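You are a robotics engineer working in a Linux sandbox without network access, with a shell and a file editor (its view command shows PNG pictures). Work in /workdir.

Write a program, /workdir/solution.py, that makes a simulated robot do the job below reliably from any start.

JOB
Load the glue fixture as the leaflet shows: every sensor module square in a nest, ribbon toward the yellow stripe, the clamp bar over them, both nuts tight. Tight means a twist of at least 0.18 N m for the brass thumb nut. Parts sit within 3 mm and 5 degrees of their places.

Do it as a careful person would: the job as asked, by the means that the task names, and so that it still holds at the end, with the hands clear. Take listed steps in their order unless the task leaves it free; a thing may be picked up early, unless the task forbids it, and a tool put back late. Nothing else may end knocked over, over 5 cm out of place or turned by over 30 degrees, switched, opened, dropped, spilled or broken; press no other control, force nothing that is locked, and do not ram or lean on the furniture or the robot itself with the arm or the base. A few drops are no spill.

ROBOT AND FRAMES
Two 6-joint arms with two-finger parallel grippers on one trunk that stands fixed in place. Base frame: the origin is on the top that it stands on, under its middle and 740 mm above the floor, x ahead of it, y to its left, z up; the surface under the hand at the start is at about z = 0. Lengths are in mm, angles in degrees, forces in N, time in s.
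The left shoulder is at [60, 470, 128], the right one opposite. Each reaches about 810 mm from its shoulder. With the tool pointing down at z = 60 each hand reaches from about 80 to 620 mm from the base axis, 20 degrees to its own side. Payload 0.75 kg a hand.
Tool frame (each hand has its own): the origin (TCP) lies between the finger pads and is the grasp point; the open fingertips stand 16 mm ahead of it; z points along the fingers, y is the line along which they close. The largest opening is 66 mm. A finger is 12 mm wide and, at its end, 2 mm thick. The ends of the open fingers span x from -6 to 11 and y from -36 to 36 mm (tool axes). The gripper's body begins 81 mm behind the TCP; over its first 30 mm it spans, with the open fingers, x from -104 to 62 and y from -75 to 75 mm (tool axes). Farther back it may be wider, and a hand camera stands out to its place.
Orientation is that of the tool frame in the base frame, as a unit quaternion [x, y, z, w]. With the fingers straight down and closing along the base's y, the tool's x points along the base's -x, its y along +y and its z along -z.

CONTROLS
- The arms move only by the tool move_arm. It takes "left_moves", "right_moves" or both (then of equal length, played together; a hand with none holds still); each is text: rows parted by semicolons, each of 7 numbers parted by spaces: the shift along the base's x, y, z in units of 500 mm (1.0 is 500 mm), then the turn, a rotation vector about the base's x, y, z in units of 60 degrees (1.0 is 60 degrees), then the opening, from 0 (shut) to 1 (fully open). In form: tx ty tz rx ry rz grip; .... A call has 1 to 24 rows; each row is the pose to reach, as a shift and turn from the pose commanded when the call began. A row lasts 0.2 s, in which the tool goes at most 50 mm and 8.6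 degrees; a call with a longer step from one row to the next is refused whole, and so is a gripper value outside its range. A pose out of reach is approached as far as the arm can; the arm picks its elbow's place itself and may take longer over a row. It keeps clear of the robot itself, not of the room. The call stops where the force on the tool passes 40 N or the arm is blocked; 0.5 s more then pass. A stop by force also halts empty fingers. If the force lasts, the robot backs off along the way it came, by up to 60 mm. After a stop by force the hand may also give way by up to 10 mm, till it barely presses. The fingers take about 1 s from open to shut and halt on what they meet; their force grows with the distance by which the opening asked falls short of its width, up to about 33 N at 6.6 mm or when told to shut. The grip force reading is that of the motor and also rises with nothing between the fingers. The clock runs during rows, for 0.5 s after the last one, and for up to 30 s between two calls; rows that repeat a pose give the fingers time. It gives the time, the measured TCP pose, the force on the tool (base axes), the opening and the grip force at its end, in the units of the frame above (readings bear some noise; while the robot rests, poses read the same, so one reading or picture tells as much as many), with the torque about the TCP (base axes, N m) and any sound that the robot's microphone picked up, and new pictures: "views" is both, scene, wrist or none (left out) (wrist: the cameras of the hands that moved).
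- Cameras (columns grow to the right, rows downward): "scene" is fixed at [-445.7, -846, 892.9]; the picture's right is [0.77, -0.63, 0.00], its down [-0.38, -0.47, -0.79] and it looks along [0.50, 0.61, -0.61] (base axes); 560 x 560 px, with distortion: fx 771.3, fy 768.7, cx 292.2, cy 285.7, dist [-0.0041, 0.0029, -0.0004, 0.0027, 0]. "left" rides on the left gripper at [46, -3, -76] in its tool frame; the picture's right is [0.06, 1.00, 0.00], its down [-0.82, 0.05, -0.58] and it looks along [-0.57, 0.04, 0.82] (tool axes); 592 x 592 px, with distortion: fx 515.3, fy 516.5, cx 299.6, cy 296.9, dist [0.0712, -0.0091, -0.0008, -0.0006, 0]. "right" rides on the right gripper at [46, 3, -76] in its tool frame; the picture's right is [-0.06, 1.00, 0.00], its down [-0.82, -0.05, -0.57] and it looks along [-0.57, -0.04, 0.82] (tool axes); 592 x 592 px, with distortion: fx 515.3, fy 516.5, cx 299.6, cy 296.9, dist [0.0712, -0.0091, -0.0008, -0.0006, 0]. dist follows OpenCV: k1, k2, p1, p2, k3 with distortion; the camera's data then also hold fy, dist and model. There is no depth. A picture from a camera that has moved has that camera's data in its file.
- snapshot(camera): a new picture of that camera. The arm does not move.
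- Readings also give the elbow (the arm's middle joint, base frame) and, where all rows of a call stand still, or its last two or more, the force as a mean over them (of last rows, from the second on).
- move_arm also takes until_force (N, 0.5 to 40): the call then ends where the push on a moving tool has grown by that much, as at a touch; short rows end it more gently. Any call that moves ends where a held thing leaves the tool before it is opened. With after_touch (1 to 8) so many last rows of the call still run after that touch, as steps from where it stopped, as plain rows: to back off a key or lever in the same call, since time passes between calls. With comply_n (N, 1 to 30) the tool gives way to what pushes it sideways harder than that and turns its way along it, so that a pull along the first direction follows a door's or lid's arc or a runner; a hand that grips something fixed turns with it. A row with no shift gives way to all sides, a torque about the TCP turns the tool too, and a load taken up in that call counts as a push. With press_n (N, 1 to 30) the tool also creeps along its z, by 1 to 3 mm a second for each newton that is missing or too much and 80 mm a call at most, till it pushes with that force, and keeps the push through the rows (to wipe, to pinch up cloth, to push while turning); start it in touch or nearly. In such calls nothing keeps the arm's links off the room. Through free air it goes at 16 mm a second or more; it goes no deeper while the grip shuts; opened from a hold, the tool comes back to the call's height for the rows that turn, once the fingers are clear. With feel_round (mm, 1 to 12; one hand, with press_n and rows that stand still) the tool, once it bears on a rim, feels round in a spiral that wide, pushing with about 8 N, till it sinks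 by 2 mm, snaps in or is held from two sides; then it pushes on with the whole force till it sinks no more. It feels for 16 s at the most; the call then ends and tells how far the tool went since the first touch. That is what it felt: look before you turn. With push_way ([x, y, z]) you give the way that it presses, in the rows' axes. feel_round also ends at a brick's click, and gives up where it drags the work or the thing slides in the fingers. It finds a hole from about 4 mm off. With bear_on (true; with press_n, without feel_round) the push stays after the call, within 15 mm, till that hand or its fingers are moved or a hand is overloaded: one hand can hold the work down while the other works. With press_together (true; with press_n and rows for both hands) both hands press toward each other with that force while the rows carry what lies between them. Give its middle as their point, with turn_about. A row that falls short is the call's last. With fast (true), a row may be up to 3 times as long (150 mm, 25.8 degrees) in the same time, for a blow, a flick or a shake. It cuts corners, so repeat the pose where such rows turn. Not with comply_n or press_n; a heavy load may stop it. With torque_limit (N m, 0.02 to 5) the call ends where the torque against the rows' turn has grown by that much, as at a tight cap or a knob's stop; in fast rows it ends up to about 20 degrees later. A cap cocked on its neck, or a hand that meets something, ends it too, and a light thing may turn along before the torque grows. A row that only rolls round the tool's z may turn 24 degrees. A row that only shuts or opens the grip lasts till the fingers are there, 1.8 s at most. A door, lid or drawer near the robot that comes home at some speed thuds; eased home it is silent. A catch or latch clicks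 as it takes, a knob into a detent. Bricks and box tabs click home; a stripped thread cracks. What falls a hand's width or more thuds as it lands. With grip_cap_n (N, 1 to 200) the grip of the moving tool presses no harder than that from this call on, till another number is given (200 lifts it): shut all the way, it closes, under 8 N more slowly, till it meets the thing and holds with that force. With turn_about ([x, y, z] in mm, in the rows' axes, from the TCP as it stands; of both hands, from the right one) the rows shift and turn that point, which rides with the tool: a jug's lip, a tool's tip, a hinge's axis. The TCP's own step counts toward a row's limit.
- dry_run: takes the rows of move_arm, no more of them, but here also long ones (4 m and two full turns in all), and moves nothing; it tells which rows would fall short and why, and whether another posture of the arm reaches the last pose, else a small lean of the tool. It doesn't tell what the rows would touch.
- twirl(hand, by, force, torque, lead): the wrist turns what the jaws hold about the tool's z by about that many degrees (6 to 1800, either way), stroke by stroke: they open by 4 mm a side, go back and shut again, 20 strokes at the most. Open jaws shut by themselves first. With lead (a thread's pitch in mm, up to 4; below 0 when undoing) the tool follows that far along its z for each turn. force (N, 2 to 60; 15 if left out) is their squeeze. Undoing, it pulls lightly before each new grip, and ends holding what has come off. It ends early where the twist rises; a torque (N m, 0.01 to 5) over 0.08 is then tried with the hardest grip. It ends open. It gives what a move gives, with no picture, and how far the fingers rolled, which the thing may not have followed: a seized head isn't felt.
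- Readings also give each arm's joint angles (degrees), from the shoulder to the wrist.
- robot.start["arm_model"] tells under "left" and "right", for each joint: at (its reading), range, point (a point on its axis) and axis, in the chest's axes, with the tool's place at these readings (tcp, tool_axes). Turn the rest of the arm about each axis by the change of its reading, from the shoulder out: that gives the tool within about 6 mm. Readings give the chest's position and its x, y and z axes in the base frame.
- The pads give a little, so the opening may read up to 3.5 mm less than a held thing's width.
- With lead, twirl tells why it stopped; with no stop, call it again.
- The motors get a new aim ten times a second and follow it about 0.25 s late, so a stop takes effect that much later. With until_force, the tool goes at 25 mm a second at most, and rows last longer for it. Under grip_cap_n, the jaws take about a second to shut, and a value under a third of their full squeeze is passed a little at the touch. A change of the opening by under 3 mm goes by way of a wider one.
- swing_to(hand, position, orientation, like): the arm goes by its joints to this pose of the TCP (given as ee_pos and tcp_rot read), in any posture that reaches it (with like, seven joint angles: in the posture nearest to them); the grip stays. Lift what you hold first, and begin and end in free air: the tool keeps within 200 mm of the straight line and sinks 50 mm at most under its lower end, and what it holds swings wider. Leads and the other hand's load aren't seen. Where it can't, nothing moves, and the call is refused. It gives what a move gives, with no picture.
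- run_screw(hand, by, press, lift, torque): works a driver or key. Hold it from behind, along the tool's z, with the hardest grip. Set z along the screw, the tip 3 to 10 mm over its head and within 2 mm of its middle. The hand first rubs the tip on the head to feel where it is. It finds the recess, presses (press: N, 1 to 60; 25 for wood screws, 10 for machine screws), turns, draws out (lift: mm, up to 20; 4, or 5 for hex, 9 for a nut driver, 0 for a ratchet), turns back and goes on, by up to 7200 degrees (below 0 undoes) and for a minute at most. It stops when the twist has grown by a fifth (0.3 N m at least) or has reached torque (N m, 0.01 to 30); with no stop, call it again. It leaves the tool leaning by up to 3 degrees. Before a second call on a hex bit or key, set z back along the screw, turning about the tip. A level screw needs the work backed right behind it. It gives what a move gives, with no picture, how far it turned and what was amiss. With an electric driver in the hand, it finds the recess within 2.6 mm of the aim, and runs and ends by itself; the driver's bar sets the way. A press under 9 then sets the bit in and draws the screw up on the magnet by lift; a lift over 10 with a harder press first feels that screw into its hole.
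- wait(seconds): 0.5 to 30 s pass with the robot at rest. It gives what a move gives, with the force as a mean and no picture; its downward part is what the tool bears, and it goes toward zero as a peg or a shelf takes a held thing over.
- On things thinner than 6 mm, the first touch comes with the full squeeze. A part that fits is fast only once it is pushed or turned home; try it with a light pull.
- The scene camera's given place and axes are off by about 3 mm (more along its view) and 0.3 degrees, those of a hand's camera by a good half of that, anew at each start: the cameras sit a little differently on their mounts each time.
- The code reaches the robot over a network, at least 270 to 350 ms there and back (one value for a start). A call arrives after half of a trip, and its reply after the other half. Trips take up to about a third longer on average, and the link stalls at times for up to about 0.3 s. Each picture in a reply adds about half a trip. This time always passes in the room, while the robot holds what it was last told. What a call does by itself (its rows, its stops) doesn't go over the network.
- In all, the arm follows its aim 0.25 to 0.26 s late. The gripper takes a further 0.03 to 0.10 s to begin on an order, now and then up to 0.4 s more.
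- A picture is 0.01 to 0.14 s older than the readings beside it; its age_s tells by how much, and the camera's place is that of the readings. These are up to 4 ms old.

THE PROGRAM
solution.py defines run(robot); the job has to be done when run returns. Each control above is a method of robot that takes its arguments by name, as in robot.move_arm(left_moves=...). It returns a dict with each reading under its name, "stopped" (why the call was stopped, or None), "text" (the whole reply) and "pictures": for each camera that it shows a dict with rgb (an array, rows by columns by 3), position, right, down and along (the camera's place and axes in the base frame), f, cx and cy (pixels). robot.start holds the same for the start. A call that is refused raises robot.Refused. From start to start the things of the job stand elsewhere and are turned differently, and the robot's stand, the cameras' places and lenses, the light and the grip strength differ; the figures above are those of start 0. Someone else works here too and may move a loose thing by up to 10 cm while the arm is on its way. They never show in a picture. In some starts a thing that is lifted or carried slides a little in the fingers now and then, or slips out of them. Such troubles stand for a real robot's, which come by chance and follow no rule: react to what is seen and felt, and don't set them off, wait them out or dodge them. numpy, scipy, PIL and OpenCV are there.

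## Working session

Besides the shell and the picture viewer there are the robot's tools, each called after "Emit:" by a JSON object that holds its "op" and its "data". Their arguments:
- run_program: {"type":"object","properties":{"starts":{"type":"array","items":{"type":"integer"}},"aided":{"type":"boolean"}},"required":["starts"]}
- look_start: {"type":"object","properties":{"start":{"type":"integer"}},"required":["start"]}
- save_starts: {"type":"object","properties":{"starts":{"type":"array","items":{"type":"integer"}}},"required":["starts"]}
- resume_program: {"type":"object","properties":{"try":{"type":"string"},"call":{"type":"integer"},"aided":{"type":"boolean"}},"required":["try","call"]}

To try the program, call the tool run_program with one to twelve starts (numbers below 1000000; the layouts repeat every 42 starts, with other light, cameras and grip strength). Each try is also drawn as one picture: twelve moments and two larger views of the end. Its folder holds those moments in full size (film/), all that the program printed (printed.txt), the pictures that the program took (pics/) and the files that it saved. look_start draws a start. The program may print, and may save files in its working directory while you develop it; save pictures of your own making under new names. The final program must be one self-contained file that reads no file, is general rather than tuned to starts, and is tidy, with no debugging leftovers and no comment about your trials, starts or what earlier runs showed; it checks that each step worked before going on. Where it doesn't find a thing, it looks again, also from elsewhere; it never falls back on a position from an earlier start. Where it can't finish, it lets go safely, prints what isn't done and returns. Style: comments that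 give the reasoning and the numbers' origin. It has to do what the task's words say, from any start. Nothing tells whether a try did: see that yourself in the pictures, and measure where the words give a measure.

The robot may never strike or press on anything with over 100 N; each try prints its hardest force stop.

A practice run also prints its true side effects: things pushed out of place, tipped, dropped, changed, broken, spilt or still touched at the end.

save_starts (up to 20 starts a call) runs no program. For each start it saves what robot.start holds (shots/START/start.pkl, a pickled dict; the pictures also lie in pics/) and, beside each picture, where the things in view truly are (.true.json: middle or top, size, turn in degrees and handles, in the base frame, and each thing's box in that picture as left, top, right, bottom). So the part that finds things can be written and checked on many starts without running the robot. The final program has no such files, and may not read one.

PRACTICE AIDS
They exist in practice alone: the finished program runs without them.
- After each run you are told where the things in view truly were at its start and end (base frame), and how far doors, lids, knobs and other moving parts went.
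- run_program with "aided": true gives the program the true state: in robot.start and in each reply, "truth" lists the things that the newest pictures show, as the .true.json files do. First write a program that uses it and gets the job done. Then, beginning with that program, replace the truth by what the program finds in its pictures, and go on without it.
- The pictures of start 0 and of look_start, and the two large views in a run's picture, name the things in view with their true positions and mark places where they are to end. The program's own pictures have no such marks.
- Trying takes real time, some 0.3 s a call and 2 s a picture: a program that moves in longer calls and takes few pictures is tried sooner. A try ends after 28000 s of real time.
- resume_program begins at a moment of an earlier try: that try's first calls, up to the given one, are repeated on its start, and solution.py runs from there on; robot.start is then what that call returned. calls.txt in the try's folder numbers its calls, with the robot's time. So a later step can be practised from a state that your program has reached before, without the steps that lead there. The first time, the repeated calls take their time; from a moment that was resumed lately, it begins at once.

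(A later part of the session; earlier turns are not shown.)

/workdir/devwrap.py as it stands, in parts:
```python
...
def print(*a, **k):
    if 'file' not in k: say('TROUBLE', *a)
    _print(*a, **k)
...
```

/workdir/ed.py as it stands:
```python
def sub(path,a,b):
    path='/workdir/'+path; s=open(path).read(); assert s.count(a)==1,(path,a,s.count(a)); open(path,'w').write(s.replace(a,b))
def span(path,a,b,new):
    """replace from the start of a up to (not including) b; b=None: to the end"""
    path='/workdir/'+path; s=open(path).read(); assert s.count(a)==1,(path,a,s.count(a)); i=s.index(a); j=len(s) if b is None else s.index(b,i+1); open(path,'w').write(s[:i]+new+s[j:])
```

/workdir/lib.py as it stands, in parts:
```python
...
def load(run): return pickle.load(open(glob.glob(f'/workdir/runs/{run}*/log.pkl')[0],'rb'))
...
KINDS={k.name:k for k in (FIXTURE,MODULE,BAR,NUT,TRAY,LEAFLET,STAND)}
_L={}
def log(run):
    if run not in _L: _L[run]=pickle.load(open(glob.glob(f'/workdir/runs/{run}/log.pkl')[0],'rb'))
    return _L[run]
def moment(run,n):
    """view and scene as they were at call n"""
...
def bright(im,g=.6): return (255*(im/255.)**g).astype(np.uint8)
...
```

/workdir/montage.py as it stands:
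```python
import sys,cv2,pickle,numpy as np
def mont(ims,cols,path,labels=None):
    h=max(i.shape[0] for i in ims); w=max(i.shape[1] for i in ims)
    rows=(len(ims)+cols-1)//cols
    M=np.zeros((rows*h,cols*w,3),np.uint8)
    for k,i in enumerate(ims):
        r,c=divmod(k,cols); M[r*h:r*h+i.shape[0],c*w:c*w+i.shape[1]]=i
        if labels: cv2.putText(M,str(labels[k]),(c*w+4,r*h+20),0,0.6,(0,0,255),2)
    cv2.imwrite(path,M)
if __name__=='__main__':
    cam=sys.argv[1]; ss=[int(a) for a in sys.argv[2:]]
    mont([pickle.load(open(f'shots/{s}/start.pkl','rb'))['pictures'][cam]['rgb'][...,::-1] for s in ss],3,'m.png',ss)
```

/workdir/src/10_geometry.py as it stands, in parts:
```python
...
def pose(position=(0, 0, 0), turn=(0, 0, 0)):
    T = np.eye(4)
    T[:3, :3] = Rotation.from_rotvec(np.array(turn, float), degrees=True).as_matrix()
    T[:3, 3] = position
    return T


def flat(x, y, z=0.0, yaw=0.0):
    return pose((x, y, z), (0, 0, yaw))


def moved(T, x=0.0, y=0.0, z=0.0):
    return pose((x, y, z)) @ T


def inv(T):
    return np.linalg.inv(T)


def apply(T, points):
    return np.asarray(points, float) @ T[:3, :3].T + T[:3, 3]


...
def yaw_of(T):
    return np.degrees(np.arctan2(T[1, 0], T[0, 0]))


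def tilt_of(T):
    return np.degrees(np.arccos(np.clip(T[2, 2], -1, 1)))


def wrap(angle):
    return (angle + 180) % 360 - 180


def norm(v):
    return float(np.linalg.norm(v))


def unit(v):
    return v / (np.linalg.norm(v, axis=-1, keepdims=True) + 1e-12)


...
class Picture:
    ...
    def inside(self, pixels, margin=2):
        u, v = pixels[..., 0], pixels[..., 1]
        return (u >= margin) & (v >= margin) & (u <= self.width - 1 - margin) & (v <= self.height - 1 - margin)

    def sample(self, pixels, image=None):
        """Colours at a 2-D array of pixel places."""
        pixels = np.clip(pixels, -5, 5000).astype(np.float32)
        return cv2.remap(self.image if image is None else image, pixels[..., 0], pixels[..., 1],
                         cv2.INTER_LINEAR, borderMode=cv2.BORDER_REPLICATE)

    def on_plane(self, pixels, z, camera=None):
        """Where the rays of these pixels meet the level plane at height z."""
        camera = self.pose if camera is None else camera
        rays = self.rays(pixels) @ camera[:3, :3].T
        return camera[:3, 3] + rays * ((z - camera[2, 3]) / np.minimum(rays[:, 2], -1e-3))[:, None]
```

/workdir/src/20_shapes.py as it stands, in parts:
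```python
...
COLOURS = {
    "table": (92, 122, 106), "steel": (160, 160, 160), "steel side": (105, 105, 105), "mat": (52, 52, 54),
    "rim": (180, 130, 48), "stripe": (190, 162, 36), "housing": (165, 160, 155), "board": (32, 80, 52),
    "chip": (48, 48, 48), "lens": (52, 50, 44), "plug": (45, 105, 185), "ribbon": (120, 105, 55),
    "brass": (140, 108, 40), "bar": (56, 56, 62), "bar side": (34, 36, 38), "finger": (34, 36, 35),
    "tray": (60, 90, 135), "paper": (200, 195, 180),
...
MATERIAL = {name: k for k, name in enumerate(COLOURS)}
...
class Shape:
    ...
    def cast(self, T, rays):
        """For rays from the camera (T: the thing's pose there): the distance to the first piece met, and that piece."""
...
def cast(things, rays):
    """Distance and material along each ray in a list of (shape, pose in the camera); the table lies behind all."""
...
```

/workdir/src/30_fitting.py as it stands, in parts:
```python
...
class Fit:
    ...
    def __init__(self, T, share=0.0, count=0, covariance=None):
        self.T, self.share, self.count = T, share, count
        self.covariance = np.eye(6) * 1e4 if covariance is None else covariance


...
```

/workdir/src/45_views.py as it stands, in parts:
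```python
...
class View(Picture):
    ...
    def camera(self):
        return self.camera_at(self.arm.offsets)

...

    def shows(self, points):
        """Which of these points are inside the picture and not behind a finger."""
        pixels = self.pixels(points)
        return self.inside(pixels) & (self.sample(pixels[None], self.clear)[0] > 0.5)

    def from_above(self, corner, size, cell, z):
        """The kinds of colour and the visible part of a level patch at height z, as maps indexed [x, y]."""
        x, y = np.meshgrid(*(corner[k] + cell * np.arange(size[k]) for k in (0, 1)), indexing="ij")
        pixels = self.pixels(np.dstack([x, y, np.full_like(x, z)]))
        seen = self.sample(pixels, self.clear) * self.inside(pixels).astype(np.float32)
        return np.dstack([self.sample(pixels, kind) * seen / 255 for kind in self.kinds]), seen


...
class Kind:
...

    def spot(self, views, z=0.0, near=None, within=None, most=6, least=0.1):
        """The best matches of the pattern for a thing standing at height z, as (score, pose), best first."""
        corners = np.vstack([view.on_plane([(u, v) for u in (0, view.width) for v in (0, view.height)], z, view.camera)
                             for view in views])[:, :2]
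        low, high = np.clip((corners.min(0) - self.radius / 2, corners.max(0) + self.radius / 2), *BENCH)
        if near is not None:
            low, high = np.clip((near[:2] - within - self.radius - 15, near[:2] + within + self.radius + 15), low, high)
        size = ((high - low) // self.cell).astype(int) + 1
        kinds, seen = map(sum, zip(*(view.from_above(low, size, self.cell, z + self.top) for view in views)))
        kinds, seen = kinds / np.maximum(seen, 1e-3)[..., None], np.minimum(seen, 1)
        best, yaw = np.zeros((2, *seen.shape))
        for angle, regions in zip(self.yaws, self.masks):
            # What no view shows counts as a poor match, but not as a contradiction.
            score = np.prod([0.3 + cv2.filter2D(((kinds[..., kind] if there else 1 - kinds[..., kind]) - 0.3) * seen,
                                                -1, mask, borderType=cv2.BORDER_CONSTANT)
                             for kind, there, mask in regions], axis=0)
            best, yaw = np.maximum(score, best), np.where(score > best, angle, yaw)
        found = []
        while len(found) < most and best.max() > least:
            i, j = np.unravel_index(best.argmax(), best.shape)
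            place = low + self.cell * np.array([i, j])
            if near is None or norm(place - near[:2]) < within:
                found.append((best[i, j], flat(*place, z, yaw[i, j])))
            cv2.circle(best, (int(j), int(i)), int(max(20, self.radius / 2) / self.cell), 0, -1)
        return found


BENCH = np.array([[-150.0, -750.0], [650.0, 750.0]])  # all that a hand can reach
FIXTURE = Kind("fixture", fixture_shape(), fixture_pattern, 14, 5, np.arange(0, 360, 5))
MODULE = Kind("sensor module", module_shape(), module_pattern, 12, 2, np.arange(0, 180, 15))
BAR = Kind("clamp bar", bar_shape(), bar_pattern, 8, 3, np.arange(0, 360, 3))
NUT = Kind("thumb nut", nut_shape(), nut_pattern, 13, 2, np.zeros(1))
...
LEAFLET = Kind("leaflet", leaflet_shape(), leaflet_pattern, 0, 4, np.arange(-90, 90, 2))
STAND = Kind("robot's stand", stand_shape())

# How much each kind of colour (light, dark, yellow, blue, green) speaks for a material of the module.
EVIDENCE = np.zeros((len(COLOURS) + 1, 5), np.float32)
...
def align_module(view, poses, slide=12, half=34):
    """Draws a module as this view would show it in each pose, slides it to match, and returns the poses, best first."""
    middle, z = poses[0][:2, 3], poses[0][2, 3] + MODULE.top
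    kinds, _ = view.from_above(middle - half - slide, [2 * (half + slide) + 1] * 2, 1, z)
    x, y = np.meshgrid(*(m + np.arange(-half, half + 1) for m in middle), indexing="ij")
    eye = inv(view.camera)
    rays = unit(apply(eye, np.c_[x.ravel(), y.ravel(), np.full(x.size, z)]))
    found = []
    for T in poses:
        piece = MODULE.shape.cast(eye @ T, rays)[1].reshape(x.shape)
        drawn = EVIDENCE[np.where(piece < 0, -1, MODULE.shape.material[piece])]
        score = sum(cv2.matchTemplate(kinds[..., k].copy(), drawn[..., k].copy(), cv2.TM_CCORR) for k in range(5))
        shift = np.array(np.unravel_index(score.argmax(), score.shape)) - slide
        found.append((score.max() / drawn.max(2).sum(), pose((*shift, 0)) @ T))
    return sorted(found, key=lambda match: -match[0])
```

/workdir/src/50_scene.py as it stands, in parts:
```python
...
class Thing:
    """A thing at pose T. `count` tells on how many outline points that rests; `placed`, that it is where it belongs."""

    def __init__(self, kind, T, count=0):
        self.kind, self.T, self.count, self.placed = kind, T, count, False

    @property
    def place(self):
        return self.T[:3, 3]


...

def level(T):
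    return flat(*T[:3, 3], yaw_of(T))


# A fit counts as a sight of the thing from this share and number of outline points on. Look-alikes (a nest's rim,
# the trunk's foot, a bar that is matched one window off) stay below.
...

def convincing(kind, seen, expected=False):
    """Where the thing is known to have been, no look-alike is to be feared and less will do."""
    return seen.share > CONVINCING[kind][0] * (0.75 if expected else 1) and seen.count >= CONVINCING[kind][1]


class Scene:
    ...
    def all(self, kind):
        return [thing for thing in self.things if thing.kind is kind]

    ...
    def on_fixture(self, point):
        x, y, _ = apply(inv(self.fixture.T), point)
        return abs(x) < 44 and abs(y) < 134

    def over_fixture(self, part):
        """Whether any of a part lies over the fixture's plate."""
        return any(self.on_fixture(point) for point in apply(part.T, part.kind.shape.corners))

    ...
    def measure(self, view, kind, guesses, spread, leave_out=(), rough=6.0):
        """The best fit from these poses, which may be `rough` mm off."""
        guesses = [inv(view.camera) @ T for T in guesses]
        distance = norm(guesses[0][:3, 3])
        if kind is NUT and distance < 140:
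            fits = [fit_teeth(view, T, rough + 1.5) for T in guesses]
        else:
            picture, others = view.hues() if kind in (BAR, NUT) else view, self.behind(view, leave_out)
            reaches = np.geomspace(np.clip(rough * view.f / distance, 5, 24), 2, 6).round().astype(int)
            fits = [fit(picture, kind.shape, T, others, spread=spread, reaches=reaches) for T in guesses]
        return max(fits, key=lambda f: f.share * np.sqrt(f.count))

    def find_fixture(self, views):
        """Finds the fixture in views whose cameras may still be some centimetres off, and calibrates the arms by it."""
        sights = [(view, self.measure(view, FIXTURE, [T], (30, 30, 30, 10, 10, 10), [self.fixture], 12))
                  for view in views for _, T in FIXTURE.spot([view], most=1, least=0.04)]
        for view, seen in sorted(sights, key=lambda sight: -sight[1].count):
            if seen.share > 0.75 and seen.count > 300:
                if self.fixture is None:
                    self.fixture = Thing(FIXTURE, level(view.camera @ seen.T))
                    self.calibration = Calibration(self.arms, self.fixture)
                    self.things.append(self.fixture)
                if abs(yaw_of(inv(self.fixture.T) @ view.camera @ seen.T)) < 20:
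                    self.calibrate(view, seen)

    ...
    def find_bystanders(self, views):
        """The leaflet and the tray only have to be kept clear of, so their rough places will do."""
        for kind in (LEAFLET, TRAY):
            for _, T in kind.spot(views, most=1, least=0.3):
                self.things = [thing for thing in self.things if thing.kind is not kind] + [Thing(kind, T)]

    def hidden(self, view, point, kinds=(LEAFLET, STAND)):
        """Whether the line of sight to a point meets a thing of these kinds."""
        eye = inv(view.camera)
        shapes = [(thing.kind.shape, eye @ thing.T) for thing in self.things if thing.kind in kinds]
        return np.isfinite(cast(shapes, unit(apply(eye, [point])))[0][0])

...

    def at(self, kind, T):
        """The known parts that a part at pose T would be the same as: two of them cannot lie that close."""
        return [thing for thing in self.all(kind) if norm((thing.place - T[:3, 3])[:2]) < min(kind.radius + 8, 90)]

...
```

View /workdir/m.png

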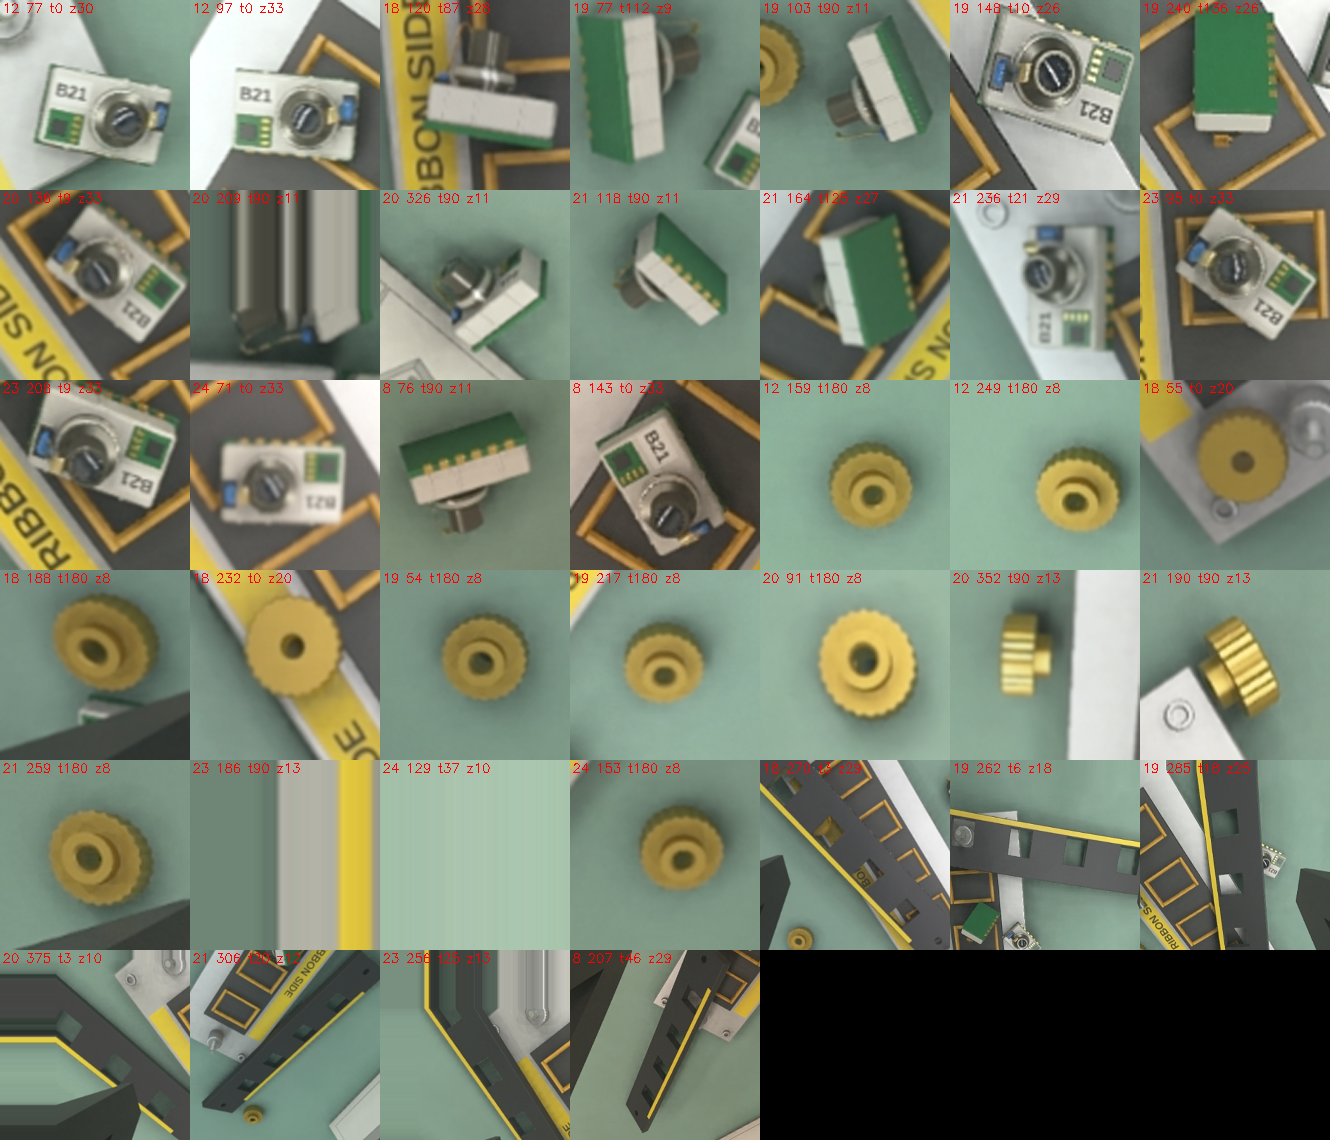

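```bash
cd /workdir && cp -r src src_034 && grep -n "near\b\|within" src/45_views.py src/50_scene.py src/70_handling.py src/80_job.py | cut -c1-150; cat ed.py; cat > e2.py <<'E'
from ed import *
V='src/45_views.py'
sub(V,'''    def spot(self, views, z=0.0, near=None, within=None, most=6, least=0.1):
        """The best matches of the pattern for a thing standing at height z, as (score, pose), best first."""
        corners = np.vstack([view.on_plane([(u, v) for u in (0, view.width) for v in (0, view.height)], z, view.camera)
                             for view in views])[:, :2]
        low, high = np.clip((corners.min(0) - self.radius / 2, corners.max(0) + self.radius / 2), *BENCH)
        if near is not None:
            low, high = np.clip((near[:2] - within - self.radius - 15, near[:2] + within + self.radius + 15), low, high)
        size = ((high - low) // self.cell).astype(int) + 1
        kinds, seen = map(sum, zip(*(view.from_above(low, size, self.cell, z + self.top) for view in views)))
''','''    def lying(self, T, tip):
        """The pose of such a thing at the place of T, but tipped by this turn, with its lowest corner at that height."""
        corners = apply(pose(turn=tip), self.shape.corners)
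        return T @ pose(np.r_[-(corners.min(0) + corners.max(0))[:2] / 2, -corners[:, 2].min()], tip)

    def spot(self, views, most=6, least=0.1):
        """The poses on the table in which the pattern matches best, the best first."""
        corners = np.vstack([view.on_table([(u, v) for u in (0, view.width) for v in (0, view.height)]) for view in views])
        low, high = np.clip((corners.min(0) - self.radius / 2, corners.max(0) + self.radius / 2), *BENCH)
        size = ((high - low) // self.cell).astype(int) + 1
        kinds, seen = map(sum, zip(*(view.from_above(low, size, self.cell, self.top) for view in views)))
''')
sub(V,'''            place = low + self.cell * np.array([i, j])
            if near is None or norm(place - near[:2]) < within:
                found.append((best[i, j], flat(*place, z, yaw[i, j])))
''','''            found.append(flat(*(low + self.cell * np.array([i, j])), 0, yaw[i, j]))
''')
sub(V,'''    def shows(self, points):
        """Which of these points are inside the picture and not behind a finger."""
        pixels = self.pixels(points)
        return self.inside(pixels) & (self.sample(pixels[None], self.clear)[0] > 0.5)
''','''    def on_table(self, pixels):
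        """The x and y at which the rays of these pixels meet the table."""
        eye, rays = self.camera[:3, 3], self.rays(pixels) @ self.camera[:3, :3].T
        return eye[:2] - eye[2] * rays[:, :2] / np.minimum(rays[:, 2:], -1e-3)
''')
span(V,'# How much each kind of colour','return sorted(found, key=lambda match: -match[0])','''# How much each kind of colour (light, dark, yellow, blue, green) speaks for a material of a module or a nut.
EVIDENCE = np.zeros((len(COLOURS) + 1, 5), np.float32)
EVIDENCE[[MATERIAL[name] for name in ("housing", "lens", "board", "plug", "brass")]] = [
    (1, -0.3, -1, -1, -1), (-0.7, 0.7, 0, -1, -1), (-0.7, 0.2, 0, -1, 0.3), (0, 0, 0, 4, 0), (-0.7, -0.3, 1, -1, -1)]


def match(view, kind, T, tips, slide=12, half=34):
    """Draws a part near T as this view would show it, tipped and turned every way, and slides each drawing to match.

    Returns (evidence, share of the evidence possible, pose), the best first.
    """
    middle, z = T[:2, 3], T[2, 3] + kind.top
    kinds, _ = view.from_above(middle - half - slide, [2 * (half + slide) + 1] * 2, 1, z)
    x, y = np.meshgrid(*(m + np.arange(-half, half + 1) for m in middle), indexing="ij")
    eye = inv(view.camera)
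    rays = unit(apply(eye, np.c_[x.ravel(), y.ravel(), np.full(x.size, z)]))
    found = []
    for U in (kind.lying(level(T) @ flat(0, 0, 0, yaw), tip) for tip in tips for yaw in range(0, 360, 10)):
        piece = kind.shape.cast(eye @ U, rays)[1].reshape(x.shape)
        drawn = EVIDENCE[np.where(piece < 0, -1, kind.shape.material[piece])]
        score = sum(cv2.matchTemplate(kinds[..., k].copy(), drawn[..., k].copy(), cv2.TM_CCORR) for k in range(5))
        shift = np.array(np.unravel_index(score.argmax(), score.shape)) - slide
        found.append((score.max(), score.max() / max(drawn.max(2).sum(), 1), moved(U, *shift)))
    return sorted(found, key=lambda entry: -entry[0])''')
E
python e2.py; grep -n "shows(\|on_plane" src/*.py; tail -30 src/45_views.py
```

```text
src/45_views.py:118:    def spot(self, views, z=0.0, near=None, within=None, most=6, least=0.1):
src/45_views.py:123:        if near is not None:
src/45_views.py:124:            low, high = np.clip((near[:2] - within - self.radius - 15, near[:2] + within + self.radius + 15), low, high)
src/45_views.py:139:            if near is None or norm(place - near[:2]) < within:
src/50_scene.py:96:        """The fingers, their load and the known things near the line of sight, as shapes in the camera."""
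src/50_scene.py:156:        """The part that lies near pose T as this view shows it, or None."""
src/50_scene.py:170:    def detect(self, view, kind, near=None, within=None):
src/50_scene.py:173:        for _, T in kind.spot([view], near=near, within=within, most=2 if kind is BAR else 6):
src/70_handling.py:188:    def align(self, arm, slot, height, within):
src/70_handling.py:189:        """Holds the load this high over its slot, correcting by the camera till it is `within` so many mm of it."""
src/70_handling.py:196:            if sideways < within:
src/70_handling.py:224:            within, home = {MODULE: (1.0, np.clip(early + 1.2, 2.2, 3.8)), BAR: (0.6, 2.2), NUT: (0.5, entry - 0.8)}[kind]
src/70_handling.py:225:            if self.lower(arm, slot, self.align(arm, slot, entry + 2.5, within), home):
src/80_job.py:129:        """Whether the view shows the part in its slot, well within the 3 mm and 5 degrees asked; None if it can't tell."""
def sub(path,a,b):
    path='/workdir/'+path; s=open(path).read(); assert s.count(a)==1,(path,a,s.count(a)); open(path,'w').write(s.replace(a,b))
def span(path,a,b,new):
    """replace from the start of a up to (not including) b; b=None: to the end"""
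    path='/workdir/'+path; s=open(path).read(); assert s.count(a)==1,(path,a,s.count(a)); i=s.index(a); j=len(s) if b is None else s.index(b,i+1); open(path,'w').write(s[:i]+new+s[j:])
src/10_geometry.py:107:    def on_plane(self, pixels, z, camera=None):
BAR = Kind("clamp bar", bar_shape(), bar_pattern, 8, 3, np.arange(0, 360, 3))
NUT = Kind("thumb nut", nut_shape(), nut_pattern, 13, 2, np.zeros(1))
TRAY = Kind("tray", Shape([("tray", box(-45, 45, -100, 100, 0, 8))]), tray_pattern, 8, 3, np.arange(0, 180, 3))
LEAFLET = Kind("leaflet", leaflet_shape(), leaflet_pattern, 0, 4, np.arange(-90, 90, 2))
STAND = Kind("robot's stand", stand_shape())

# How much each kind of colour (light, dark, yellow, blue, green) speaks for a material of a module or a nut.
EVIDENCE = np.zeros((len(COLOURS) + 1, 5), np.float32)
EVIDENCE[[MATERIAL[name] for name in ("housing", "lens", "board", "plug", "brass")]] = [
    (1, -0.3, -1, -1, -1), (-0.7, 0.7, 0, -1, -1), (-0.7, 0.2, 0, -1, 0.3), (0, 0, 0, 4, 0), (-0.7, -0.3, 1, -1, -1)]


def match(view, kind, T, tips, slide=12, half=34):
    """Draws a part near T as this view would show it, tipped and turned every way, and slides each drawing to match.

    Returns (evidence, share of the evidence possible, pose), the best first.
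    """
    middle, z = T[:2, 3], T[2, 3] + kind.top
    kinds, _ = view.from_above(middle - half - slide, [2 * (half + slide) + 1] * 2, 1, z)
    x, y = np.meshgrid(*(m + np.arange(-half, half + 1) for m in middle), indexing="ij")
    eye = inv(view.camera)
    rays = unit(apply(eye, np.c_[x.ravel(), y.ravel(), np.full(x.size, z)]))
    found = []
    for U in (kind.lying(level(T) @ flat(0, 0, 0, yaw), tip) for tip in tips for yaw in range(0, 360, 10)):
        piece = kind.shape.cast(eye @ U, rays)[1].reshape(x.shape)
        drawn = EVIDENCE[np.where(piece < 0, -1, kind.shape.material[piece])]
        score = sum(cv2.matchTemplate(kinds[..., k].copy(), drawn[..., k].copy(), cv2.TM_CCORR) for k in range(5))
        shift = np.array(np.unravel_index(score.argmax(), score.shape)) - slide
        found.append((score.max(), score.max() / max(drawn.max(2).sum(), 1), moved(U, *shift)))
    return sorted(found, key=lambda entry: -entry[0])return sorted(found, key=lambda match: -match[0])
```

```bash
cd /workdir && cat > e2.py <<'E'
from ed import *
sub('src/45_views.py','return sorted(found, key=lambda match: -match[0])','')
span('src/10_geometry.py','''
    def on_plane(''',None,'')
S='src/50_scene.py'
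sub(S,'''    """A thing at pose T. `count` tells on how many outline points that rests; `placed`, that it is where it belongs."""

    def __init__(self, kind, T, count=0):
        self.kind, self.T, self.count, self.placed = kind, T, count, False

    @property
    def place(self):
        return self.T[:3, 3]
''','''    """A thing at pose T. `worth` tells how good a sight that rests on; `placed`, that it is where it belongs."""

    def __init__(self, kind, T, worth=0.0):
        self.kind, self.T, self.worth, self.placed = kind, T, worth, False

    @property
    def place(self):
        return self.T[:3, 3]

    @property
    def corners(self):
        return apply(self.T, self.kind.shape.corners)

    @property
    def top(self):
        return self.corners[:, 2].max()
''')
sub('src/30_fitting.py','''        self.covariance = np.eye(6) * 1e4 if covariance is None else covariance
''','''        self.worth = share * np.sqrt(count)
        self.covariance = np.eye(6) * 1e4 if covariance is None else covariance
''')
sub(S,'return max(fits, key=lambda f: f.share * np.sqrt(f.count))','return max(fits, key=lambda seen: seen.worth)')
sub(S,'for point in apply(part.T, part.kind.shape.corners))','for point in part.corners)')
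sub(S,'for view in views for _, T in FIXTURE.spot','for view in views for T in FIXTURE.spot')
sub(S,'for _, T in kind.spot(views, most=1, least=0.3)','for T in kind.spot(views, most=1, least=0.3)')
sub(S,'''def level(T):
    return flat(*T[:3, 3], yaw_of(T))


''','')
sub('src/10_geometry.py','''def wrap(angle):''','''def level(T):
    return flat(*T[:3, 3], yaw_of(T))


def wrap(angle):''')
sub(S,'''

def convincing(''','''# How a dropped part may come to lie, as turns from upright; a fit finds its way from 15 degrees off.
TIPS = {MODULE: [(s * a, 0, 0) for a in (90, 115, 140) for s in (1, -1)] + [(0, a, 0) for a in (90, -90, 135, -135, 180)],
        NUT: [(0, a, 0) for a in (40, 90)],
        BAR: [(a, b, 0) for a in (0, 9, -9) for b in (0, 22, -22, 45, -45)]}


def convincing(''')
span(S,'    def hidden(self','    def at(self','''    def sight_line(self, view, point, things):
        """Where the line of sight to a point meets one of these things, or None."""
        eye = inv(view.camera)
        ray = unit(apply(eye, [point]))
        depth = cast([(thing.kind.shape, eye @ thing.T) for thing in things], ray)[0][0]
        return apply(view.camera, depth * ray[0]) if np.isfinite(depth) else None

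    def fit_part(self, view, kind, T, leave_out, expected=False):
        """The part that lies near pose T as this view shows it, or None."""
        guesses, tilt = [T], 10 if self.on_fixture(T[:3, 3]) or tilt_of(T) > 5 else 2
        if kind is MODULE and tilt_of(T) < 25:
            # From afar a module is little more than a grey box, so its ribbon's end is told by trying both.
            (_, share, best), *others = match(view, kind, T, [(0, 0, 0)])
            if share < 0.4:
                return None
            guesses = [best, next(U for *_, U in others if abs(yaw_of(inv(U) @ best)) > 120)]
        spread = (20, 20, 5, tilt, tilt, 0.01 if kind is NUT else 20)
        seen = self.measure(view, kind, guesses, spread, leave_out, 3 if kind is MODULE else 6)
        seen = self.measure(view, kind, [view.camera @ seen.T], spread, leave_out, 2)
        part = Thing(kind, view.camera @ seen.T, seen.worth)
        askew = 90 - abs(90 - tilt_of(inv(T) @ part.T))  # a nut may turn out to lie the other way up
        return part if convincing(kind, seen, expected) and askew < 8 + 1.5 * tilt else None

    def fit_fallen(self, view, kind, T, leave_out):
        """As fit_part, for a part that may lie any way."""
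        if kind is BAR:
            guesses = [kind.lying(T, tip) for tip in TIPS[kind]]
        else:
            best = sorted((match(view, kind, T, [tip])[0] for tip in TIPS[kind]), key=lambda entry: -entry[0])
            guesses = [U for _, share, U in best[:5] if share > 0.4]
        parts = [self.fit_part(view, kind, U, leave_out) for U in [T, *guesses]]
        return max(filter(None, parts), key=lambda part: part.worth, default=None)

    def detect(self, view, kind, fallen=False):
        """Adds the loose parts of this kind that the view shows, or betters the places of those already known."""
        eye = view.camera[:3, 3]
        for T in kind.spot([view], most=2 if kind is BAR else 6):
            top = T[:3, 3] + (0, 0, kind.top)
            if self.sight_line(view, top, self.all(LEAFLET) + self.all(STAND)) is not None:
                continue  # parts printed on the leaflet do not count
            # The pattern was sought at table height; along the same line of sight it may lie on something.
            ground = self.sight_line(view, top, [thing for thing in self.things if thing.placed or thing is self.fixture])
            if ground is not None:
                T[:3, 3] += (eye - top) * ground[2] / (eye - top)[2]
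            same = self.at(kind, T)
            if any(thing.placed for thing in same):
                continue
            part = (self.fit_fallen if fallen else self.fit_part)(view, kind, T, same)
            same = self.at(kind, part.T) if part else []
            if part and all(part.worth > thing.worth and not thing.placed for thing in same):
                self.things = [thing for thing in self.things if thing not in same] + [part]

''')
E
python e2.py; tail -5 src/10_geometry.py; cat > t34.py <<'E'
from lib import *
import lib
only=sys.argv[1] if len(sys.argv)>1 else ''
tot={}
for d in sorted(glob.glob('runs/033_*'))+['runs/034_start24']:
    run=d[5:]; D=pickle.load(open(d+'/drops.pkl','rb')) if '033' in d else [dict(kind='clamp bar',n=345,t=[t for t in moment(run,345)[0].truth if 'bar' in t['name']][0])]
    for x in D:
        t=x['t']; kind=KINDS[x['kind']]
        if not t or only not in x['kind']: continue
        odd=not (t['tilt']<6 and t['centre'][2]<(12 if 'nut' in x['kind'] else 18 if 'mod' in x['kind'] else 7))
        ns=[x['n']]+([min(v['n'] for v in log(run)['views'] if v['n']>x['n'])] if t['tilt']>6 and '033' in d else [])
        for j,n in enumerate(ns):
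            V,S=moment(run,n); c=np.array(t['centre'],float)
            if not V.inside(V.pixels(c),10): print(run,n,'out of view'); continue
            S.things=[o for o in S.things if not (o.kind is kind and norm(o.place[:2]-c[:2])<(14 if kind is not BAR else 99))]
            before=list(S.things); t0=time.time(); S.detect(V,kind,True); t0=time.time()-t0
            res=[]
            for o in S.things:
                if o in before: continue
                m=(o.corners.min(0)+o.corners.max(0))/2; m=apply(o.T,(0,0,(kind.low[2]+kind.high[2])/2))
                tt=min([u for u in V.truth if kind.name in u['name']],key=lambda u:norm(np.array(u['centre'])-m))
                e=m-np.array(tt['centre']); mine=norm(np.array(tt['centre'])-c)<3
                if mine or norm(e)>20: res.append('%s err %s tilt %d/%d w%.1f'%('MINE' if mine else 'GHOST',e.round().astype(int),tilt_of(o.T),tt['tilt'],o.worth))
            if odd or not (len(res)==1 and 'MINE' in res[0] and int(res[0].split('tilt ')[1].split('/')[0])<12): print(run[9:],n,kind.name[-3:],'close' if j else 'far','t%d z%d'%(t['tilt'],c[2]),res,'%.1fs'%t0,flush=True)
    lib._L.clear()
E
(python t34.py bar > a.txt 2>&1; python t34.py nut >> a.txt 2>&1) & python t34.py mod > b.txt 2>&1; wait; cat a.txt b.txt
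```

```text
    def sample(self, pixels, image=None):
        """Colours at a 2-D array of pixel places."""
        pixels = np.clip(pixels, -5, 5000).astype(np.float32)
        return cv2.remap(self.image if image is None else image, pixels[..., 0], pixels[..., 1],
                         cv2.INTER_LINEAR, borderMode=cv2.BORDER_REPLICATE)
18 270 bar far t3 z29 ['MINE err [-1 -5 -2] tilt 2/3 w10.0'] 5.0s
19 262 bar far t6 z18 ['MINE err [-2  0  0] tilt 5/6 w16.1'] 4.9s
19 285 bar far t18 z25 ['MINE err [ 0  0 -3] tilt 15/18 w12.0'] 5.2s
19 287 bar close t18 z25 [] 4.8s
20 375 bar far t3 z10 ['MINE err [-2  0  0] tilt 2/3 w15.2'] 4.5s
21 282 bar far t0 z4 [] 4.9s
21 306 bar far t20 z12 ['MINE err [ 0  0 -3] tilt 19/20 w19.1'] 4.5s
21 309 bar close t20 z12 ['MINE err [ 0  1 -1] tilt 20/20 w14.4'] 4.6s
23 256 bar far t25 z13 [] 5.3s
23 258 bar close t25 z13 ['MINE err [-2 -3  0] tilt 26/25 w13.8'] 4.3s
033_start24 200 out of view
033_start24 219 out of view
8 207 bar far t46 z29 ['MINE err [  7 -17  -8] tilt 45/46 w10.6'] 4.6s
8 210 bar close t46 z29 ['MINE err [ 7 -1 -2] tilt 47/46 w17.7'] 4.9s
24 345 bar far t26 z35 ['MINE err [ 4  4 -1] tilt 27/26 w14.8'] 5.4s
12 51 nut far t0 z8 ['MINE err [ 11  -2 -10] tilt 37/0 w7.2'] 2.5s
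12 159 nut far t180 z8 ['MINE err [  8  -2 -10] tilt 0/180 w7.0'] 2.3s
12 161 nut close t180 z8 ['MINE err [10  1 -5] tilt 0/180 w8.6'] 2.1s
12 204 nut far t0 z8 ['MINE err [13  0 -9] tilt 37/0 w7.2'] 2.0s
12 249 nut far t180 z8 ['MINE err [12 -1 -8] tilt 0/180 w6.6'] 2.4s
12 252 nut close t180 z8 ['MINE err [12 -1 -8] tilt 30/180 w8.6'] 2.3s
18 55 nut far t0 z20 ['MINE err [-5 -3 -4] tilt 9/0 w6.5'] 2.4s
18 101 nut far t0 z8 ['MINE err [-3 -3 -9] tilt 40/0 w7.2'] 2.4s
18 141 nut far t0 z8 ['MINE err [-5  1 -8] tilt 34/0 w7.2'] 2.1s
18 188 nut far t180 z8 ['MINE err [-4 -3 -9] tilt 0/180 w7.2'] 2.4s
18 190 nut close t180 z8 ['MINE err [ 0 -4 -3] tilt 0/180 w7.5'] 1.0s
18 232 nut far t0 z20 [] 2.4s
19 54 nut far t180 z8 ['MINE err [-2  2 -9] tilt 39/180 w7.2'] 2.4s
19 56 nut close t180 z8 ['MINE err [-6  3 -8] tilt 27/180 w8.5'] 2.2s
19 126 nut far t0 z8 ['MINE err [  1  -1 -11] tilt 35/0 w7.2'] 2.5s
19 172 nut far t0 z8 ['MINE err [-1 -3  0] tilt 39/0 w7.1'] 2.1s
19 217 nut far t180 z8 ['MINE err [ 2 -3 -9] tilt 0/180 w7.0'] 1.7s
19 220 nut close t180 z8 ['MINE err [-5  0 -6] tilt 0/180 w7.5'] 2.0s
20 91 nut far t180 z8 ['MINE err [-2 -1 -9] tilt 42/180 w7.2'] 2.0s
20 93 nut close t180 z8 ['MINE err [-3  2 -4] tilt 0/180 w8.5'] 1.7s
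20 301 nut far t0 z8 ['MINE err [-8  2  0] tilt 33/0 w7.2'] 2.4s
20 352 nut far t90 z13 ['MINE err [-6  4  1] tilt 89/90 w6.1'] 2.4s
20 355 nut close t90 z13 ['MINE err [-3  3  0] tilt 90/90 w8.2'] 2.0s
21 92 nut far t0 z8 ['MINE err [  0  -2 -10] tilt 40/0 w7.2'] 2.4s
21 142 nut far t0 z8 ['MINE err [ 0 -2 -8] tilt 37/0 w7.2'] 2.4s
21 190 nut far t90 z13 ['MINE err [ 0  2 -7] tilt 89/90 w6.4'] 2.4s
21 192 nut close t90 z13 ['MINE err [0 0 0] tilt 89/90 w8.0'] 2.1s
21 259 nut far t180 z8 ['MINE err [ 1  1 -8] tilt 0/180 w6.8'] 2.4s
21 261 nut close t180 z8 ['MINE err [ 0 -1 -5] tilt 0/180 w8.5'] 1.8s
23 114 nut far t0 z8 ['MINE err [ 3  0 -7] tilt 35/0 w7.2'] 2.4s
23 159 nut far t0 z8 ['MINE err [-1  0 -4] tilt 46/0 w7.0'] 1.6s
033_start23 186 out of view
23 188 nut close t90 z13 ['MINE err [-1 -4  0] tilt 89/90 w8.5'] 2.2s
23 233 nut far t0 z8 ['MINE err [-2 -4 -1] tilt 44/0 w7.2'] 1.7s
033_start24 129 out of view
033_start24 132 out of view
24 153 nut far t180 z8 ['MINE err [ 3  4 -1] tilt 29/180 w7.1'] 1.3s
24 156 nut close t180 z8 ['MINE err [ 3  3 -6] tilt 0/180 w8.5'] 2.2s
8 56 nut far t0 z8 ['MINE err [-1  3 -7] tilt 37/0 w7.0'] 2.4s
8 164 nut far t0 z8 ['MINE err [8 1 2] tilt 41/0 w6.0'] 2.4s
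12 77 ule far t0 z30 ['MINE err [ 7  1 -1] tilt 1/0 w9.0'] 9.0s
12 97 ule far t0 z33 ['MINE err [ 5 -3  0] tilt 2/0 w7.9'] 9.4s
18 120 ule far t87 z28 ['MINE err [-6 -1  7] tilt 89/87 w5.5'] 9.1s
18 122 ule close t87 z28 ['MINE err [-1 -4  2] tilt 82/87 w6.5', 'MINE err [ 3 54 20] tilt 144/87 w4.4', 'MINE err [ -3 -42   6] tilt 141/87 w3.7'] 9.5s
19 77 ule far t112 z9 ['MINE err [-64 -48  31] tilt 126/112 w3.9'] 4.9s
19 79 ule close t112 z9 ['MINE err [-5  1  2] tilt 108/112 w9.6'] 3.4s
19 103 ule far t90 z11 ['MINE err [-6 -1  8] tilt 87/90 w7.3'] 9.7s
19 105 ule close t90 z11 ['MINE err [-4  0  1] tilt 85/90 w6.4'] 6.1s
19 148 ule far t10 z26 ['MINE err [-5 -1  3] tilt 11/10 w9.5'] 9.8s
19 150 ule close t10 z26 ['MINE err [-4  1  1] tilt 11/10 w12.3'] 10.1s
19 193 ule far t0 z14 ['MINE err [-4 -1 -1] tilt 0/0 w7.8', 'GHOST err [ 41 -88   2] tilt 111/10 w3.3'] 9.8s
19 240 ule far t136 z26 ['MINE err [16 35  4] tilt 172/136 w3.0'] 9.5s
19 242 ule close t136 z26 [] 10.2s
20 116 ule far t0 z14 ['MINE err [ 1  0 -4] tilt 0/0 w5.1', 'MINE err [-59  -8  17] tilt 127/0 w4.3'] 5.2s
20 136 ule far t9 z33 ['MINE err [-5  2 -4] tilt 13/9 w8.3'] 8.5s
20 138 ule close t9 z33 ['MINE err [-1  1  1] tilt 10/9 w9.8'] 9.8s
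033_start20 209 out of view
20 211 ule close t90 z11 ['MINE err [-3 -2  3] tilt 90/90 w5.3'] 5.0s
20 326 ule far t90 z11 ['MINE err [-5 -2  6] tilt 90/90 w6.8', 'GHOST err [ 7 61 -1] tilt 147/9 w3.1'] 10.0s
20 329 ule close t90 z11 [] 0.1s
21 118 ule far t90 z11 ['GHOST err [  7 -73  -9] tilt 114/10 w3.7'] 9.9s
21 121 ule close t90 z11 ['MINE err [-2  0  2] tilt 89/90 w8.9'] 1.7s
21 164 ule far t125 z27 [] 8.8s
21 166 ule close t125 z27 ['MINE err [-36 -28  47] tilt 94/125 w5.7', 'MINE err [-1  1  1] tilt 119/125 w6.1'] 10.6s
21 236 ule far t21 z29 ['MINE err [ 3 -2 -1] tilt 18/21 w6.1'] 5.2s
21 238 ule close t21 z29 ['MINE err [0 1 1] tilt 20/21 w9.8'] 10.2s
23 95 ule far t0 z33 ['MINE err [-3 -2  0] tilt 1/0 w8.0'] 8.9s
23 208 ule far t9 z33 ['MINE err [-4 -3 -1] tilt 10/9 w7.8'] 8.9s
23 210 ule close t9 z33 ['MINE err [-1 -4  0] tilt 9/9 w10.8'] 8.6s
24 71 ule far t0 z33 ['MINE err [2 2 0] tilt 1/0 w7.5'] 7.2s
8 76 ule far t90 z11 [] 2.8s
8 78 ule close t90 z11 ['MINE err [ 2 -4  1] tilt 86/90 w6.8', 'GHOST err [29 13  0] tilt 175/9 w5.5'] 4.0s
033_start8 100 out of view
8 143 ule far t0 z33 ['MINE err [ 2 -4  0] tilt 1/0 w8.1'] 6.2s
```

```bash
cd /workdir && cat > t35.py <<'E'
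from lib import *
ims=[]
for run,n,kind in (('033_start21',282,BAR),('033_start19',287,BAR),('033_start23',256,BAR),('033_start18',232,NUT),('033_start19',77,MODULE),('033_start21',118,MODULE)):
    V,S=moment(run,n); im=bright(V.rgb[...,::-1].copy(),.8)
    for T in kind.spot([V],most=2 if kind is BAR else 6):
        P=V.pixels(apply(T,[(a,b,kind.top) for a,b in ((kind.low[0],kind.low[1]),(kind.low[0],kind.high[1]),(kind.high[0],kind.high[1]),(kind.high[0],kind.low[1]))]))
        cv2.polylines(im,[P.astype(np.int32)],True,(0,0,255),1)
    ims.append(cv2.resize(im,(440,440)))
mont(ims,3,'m.png')
E
python t35.py
```

```text
(no output)
```

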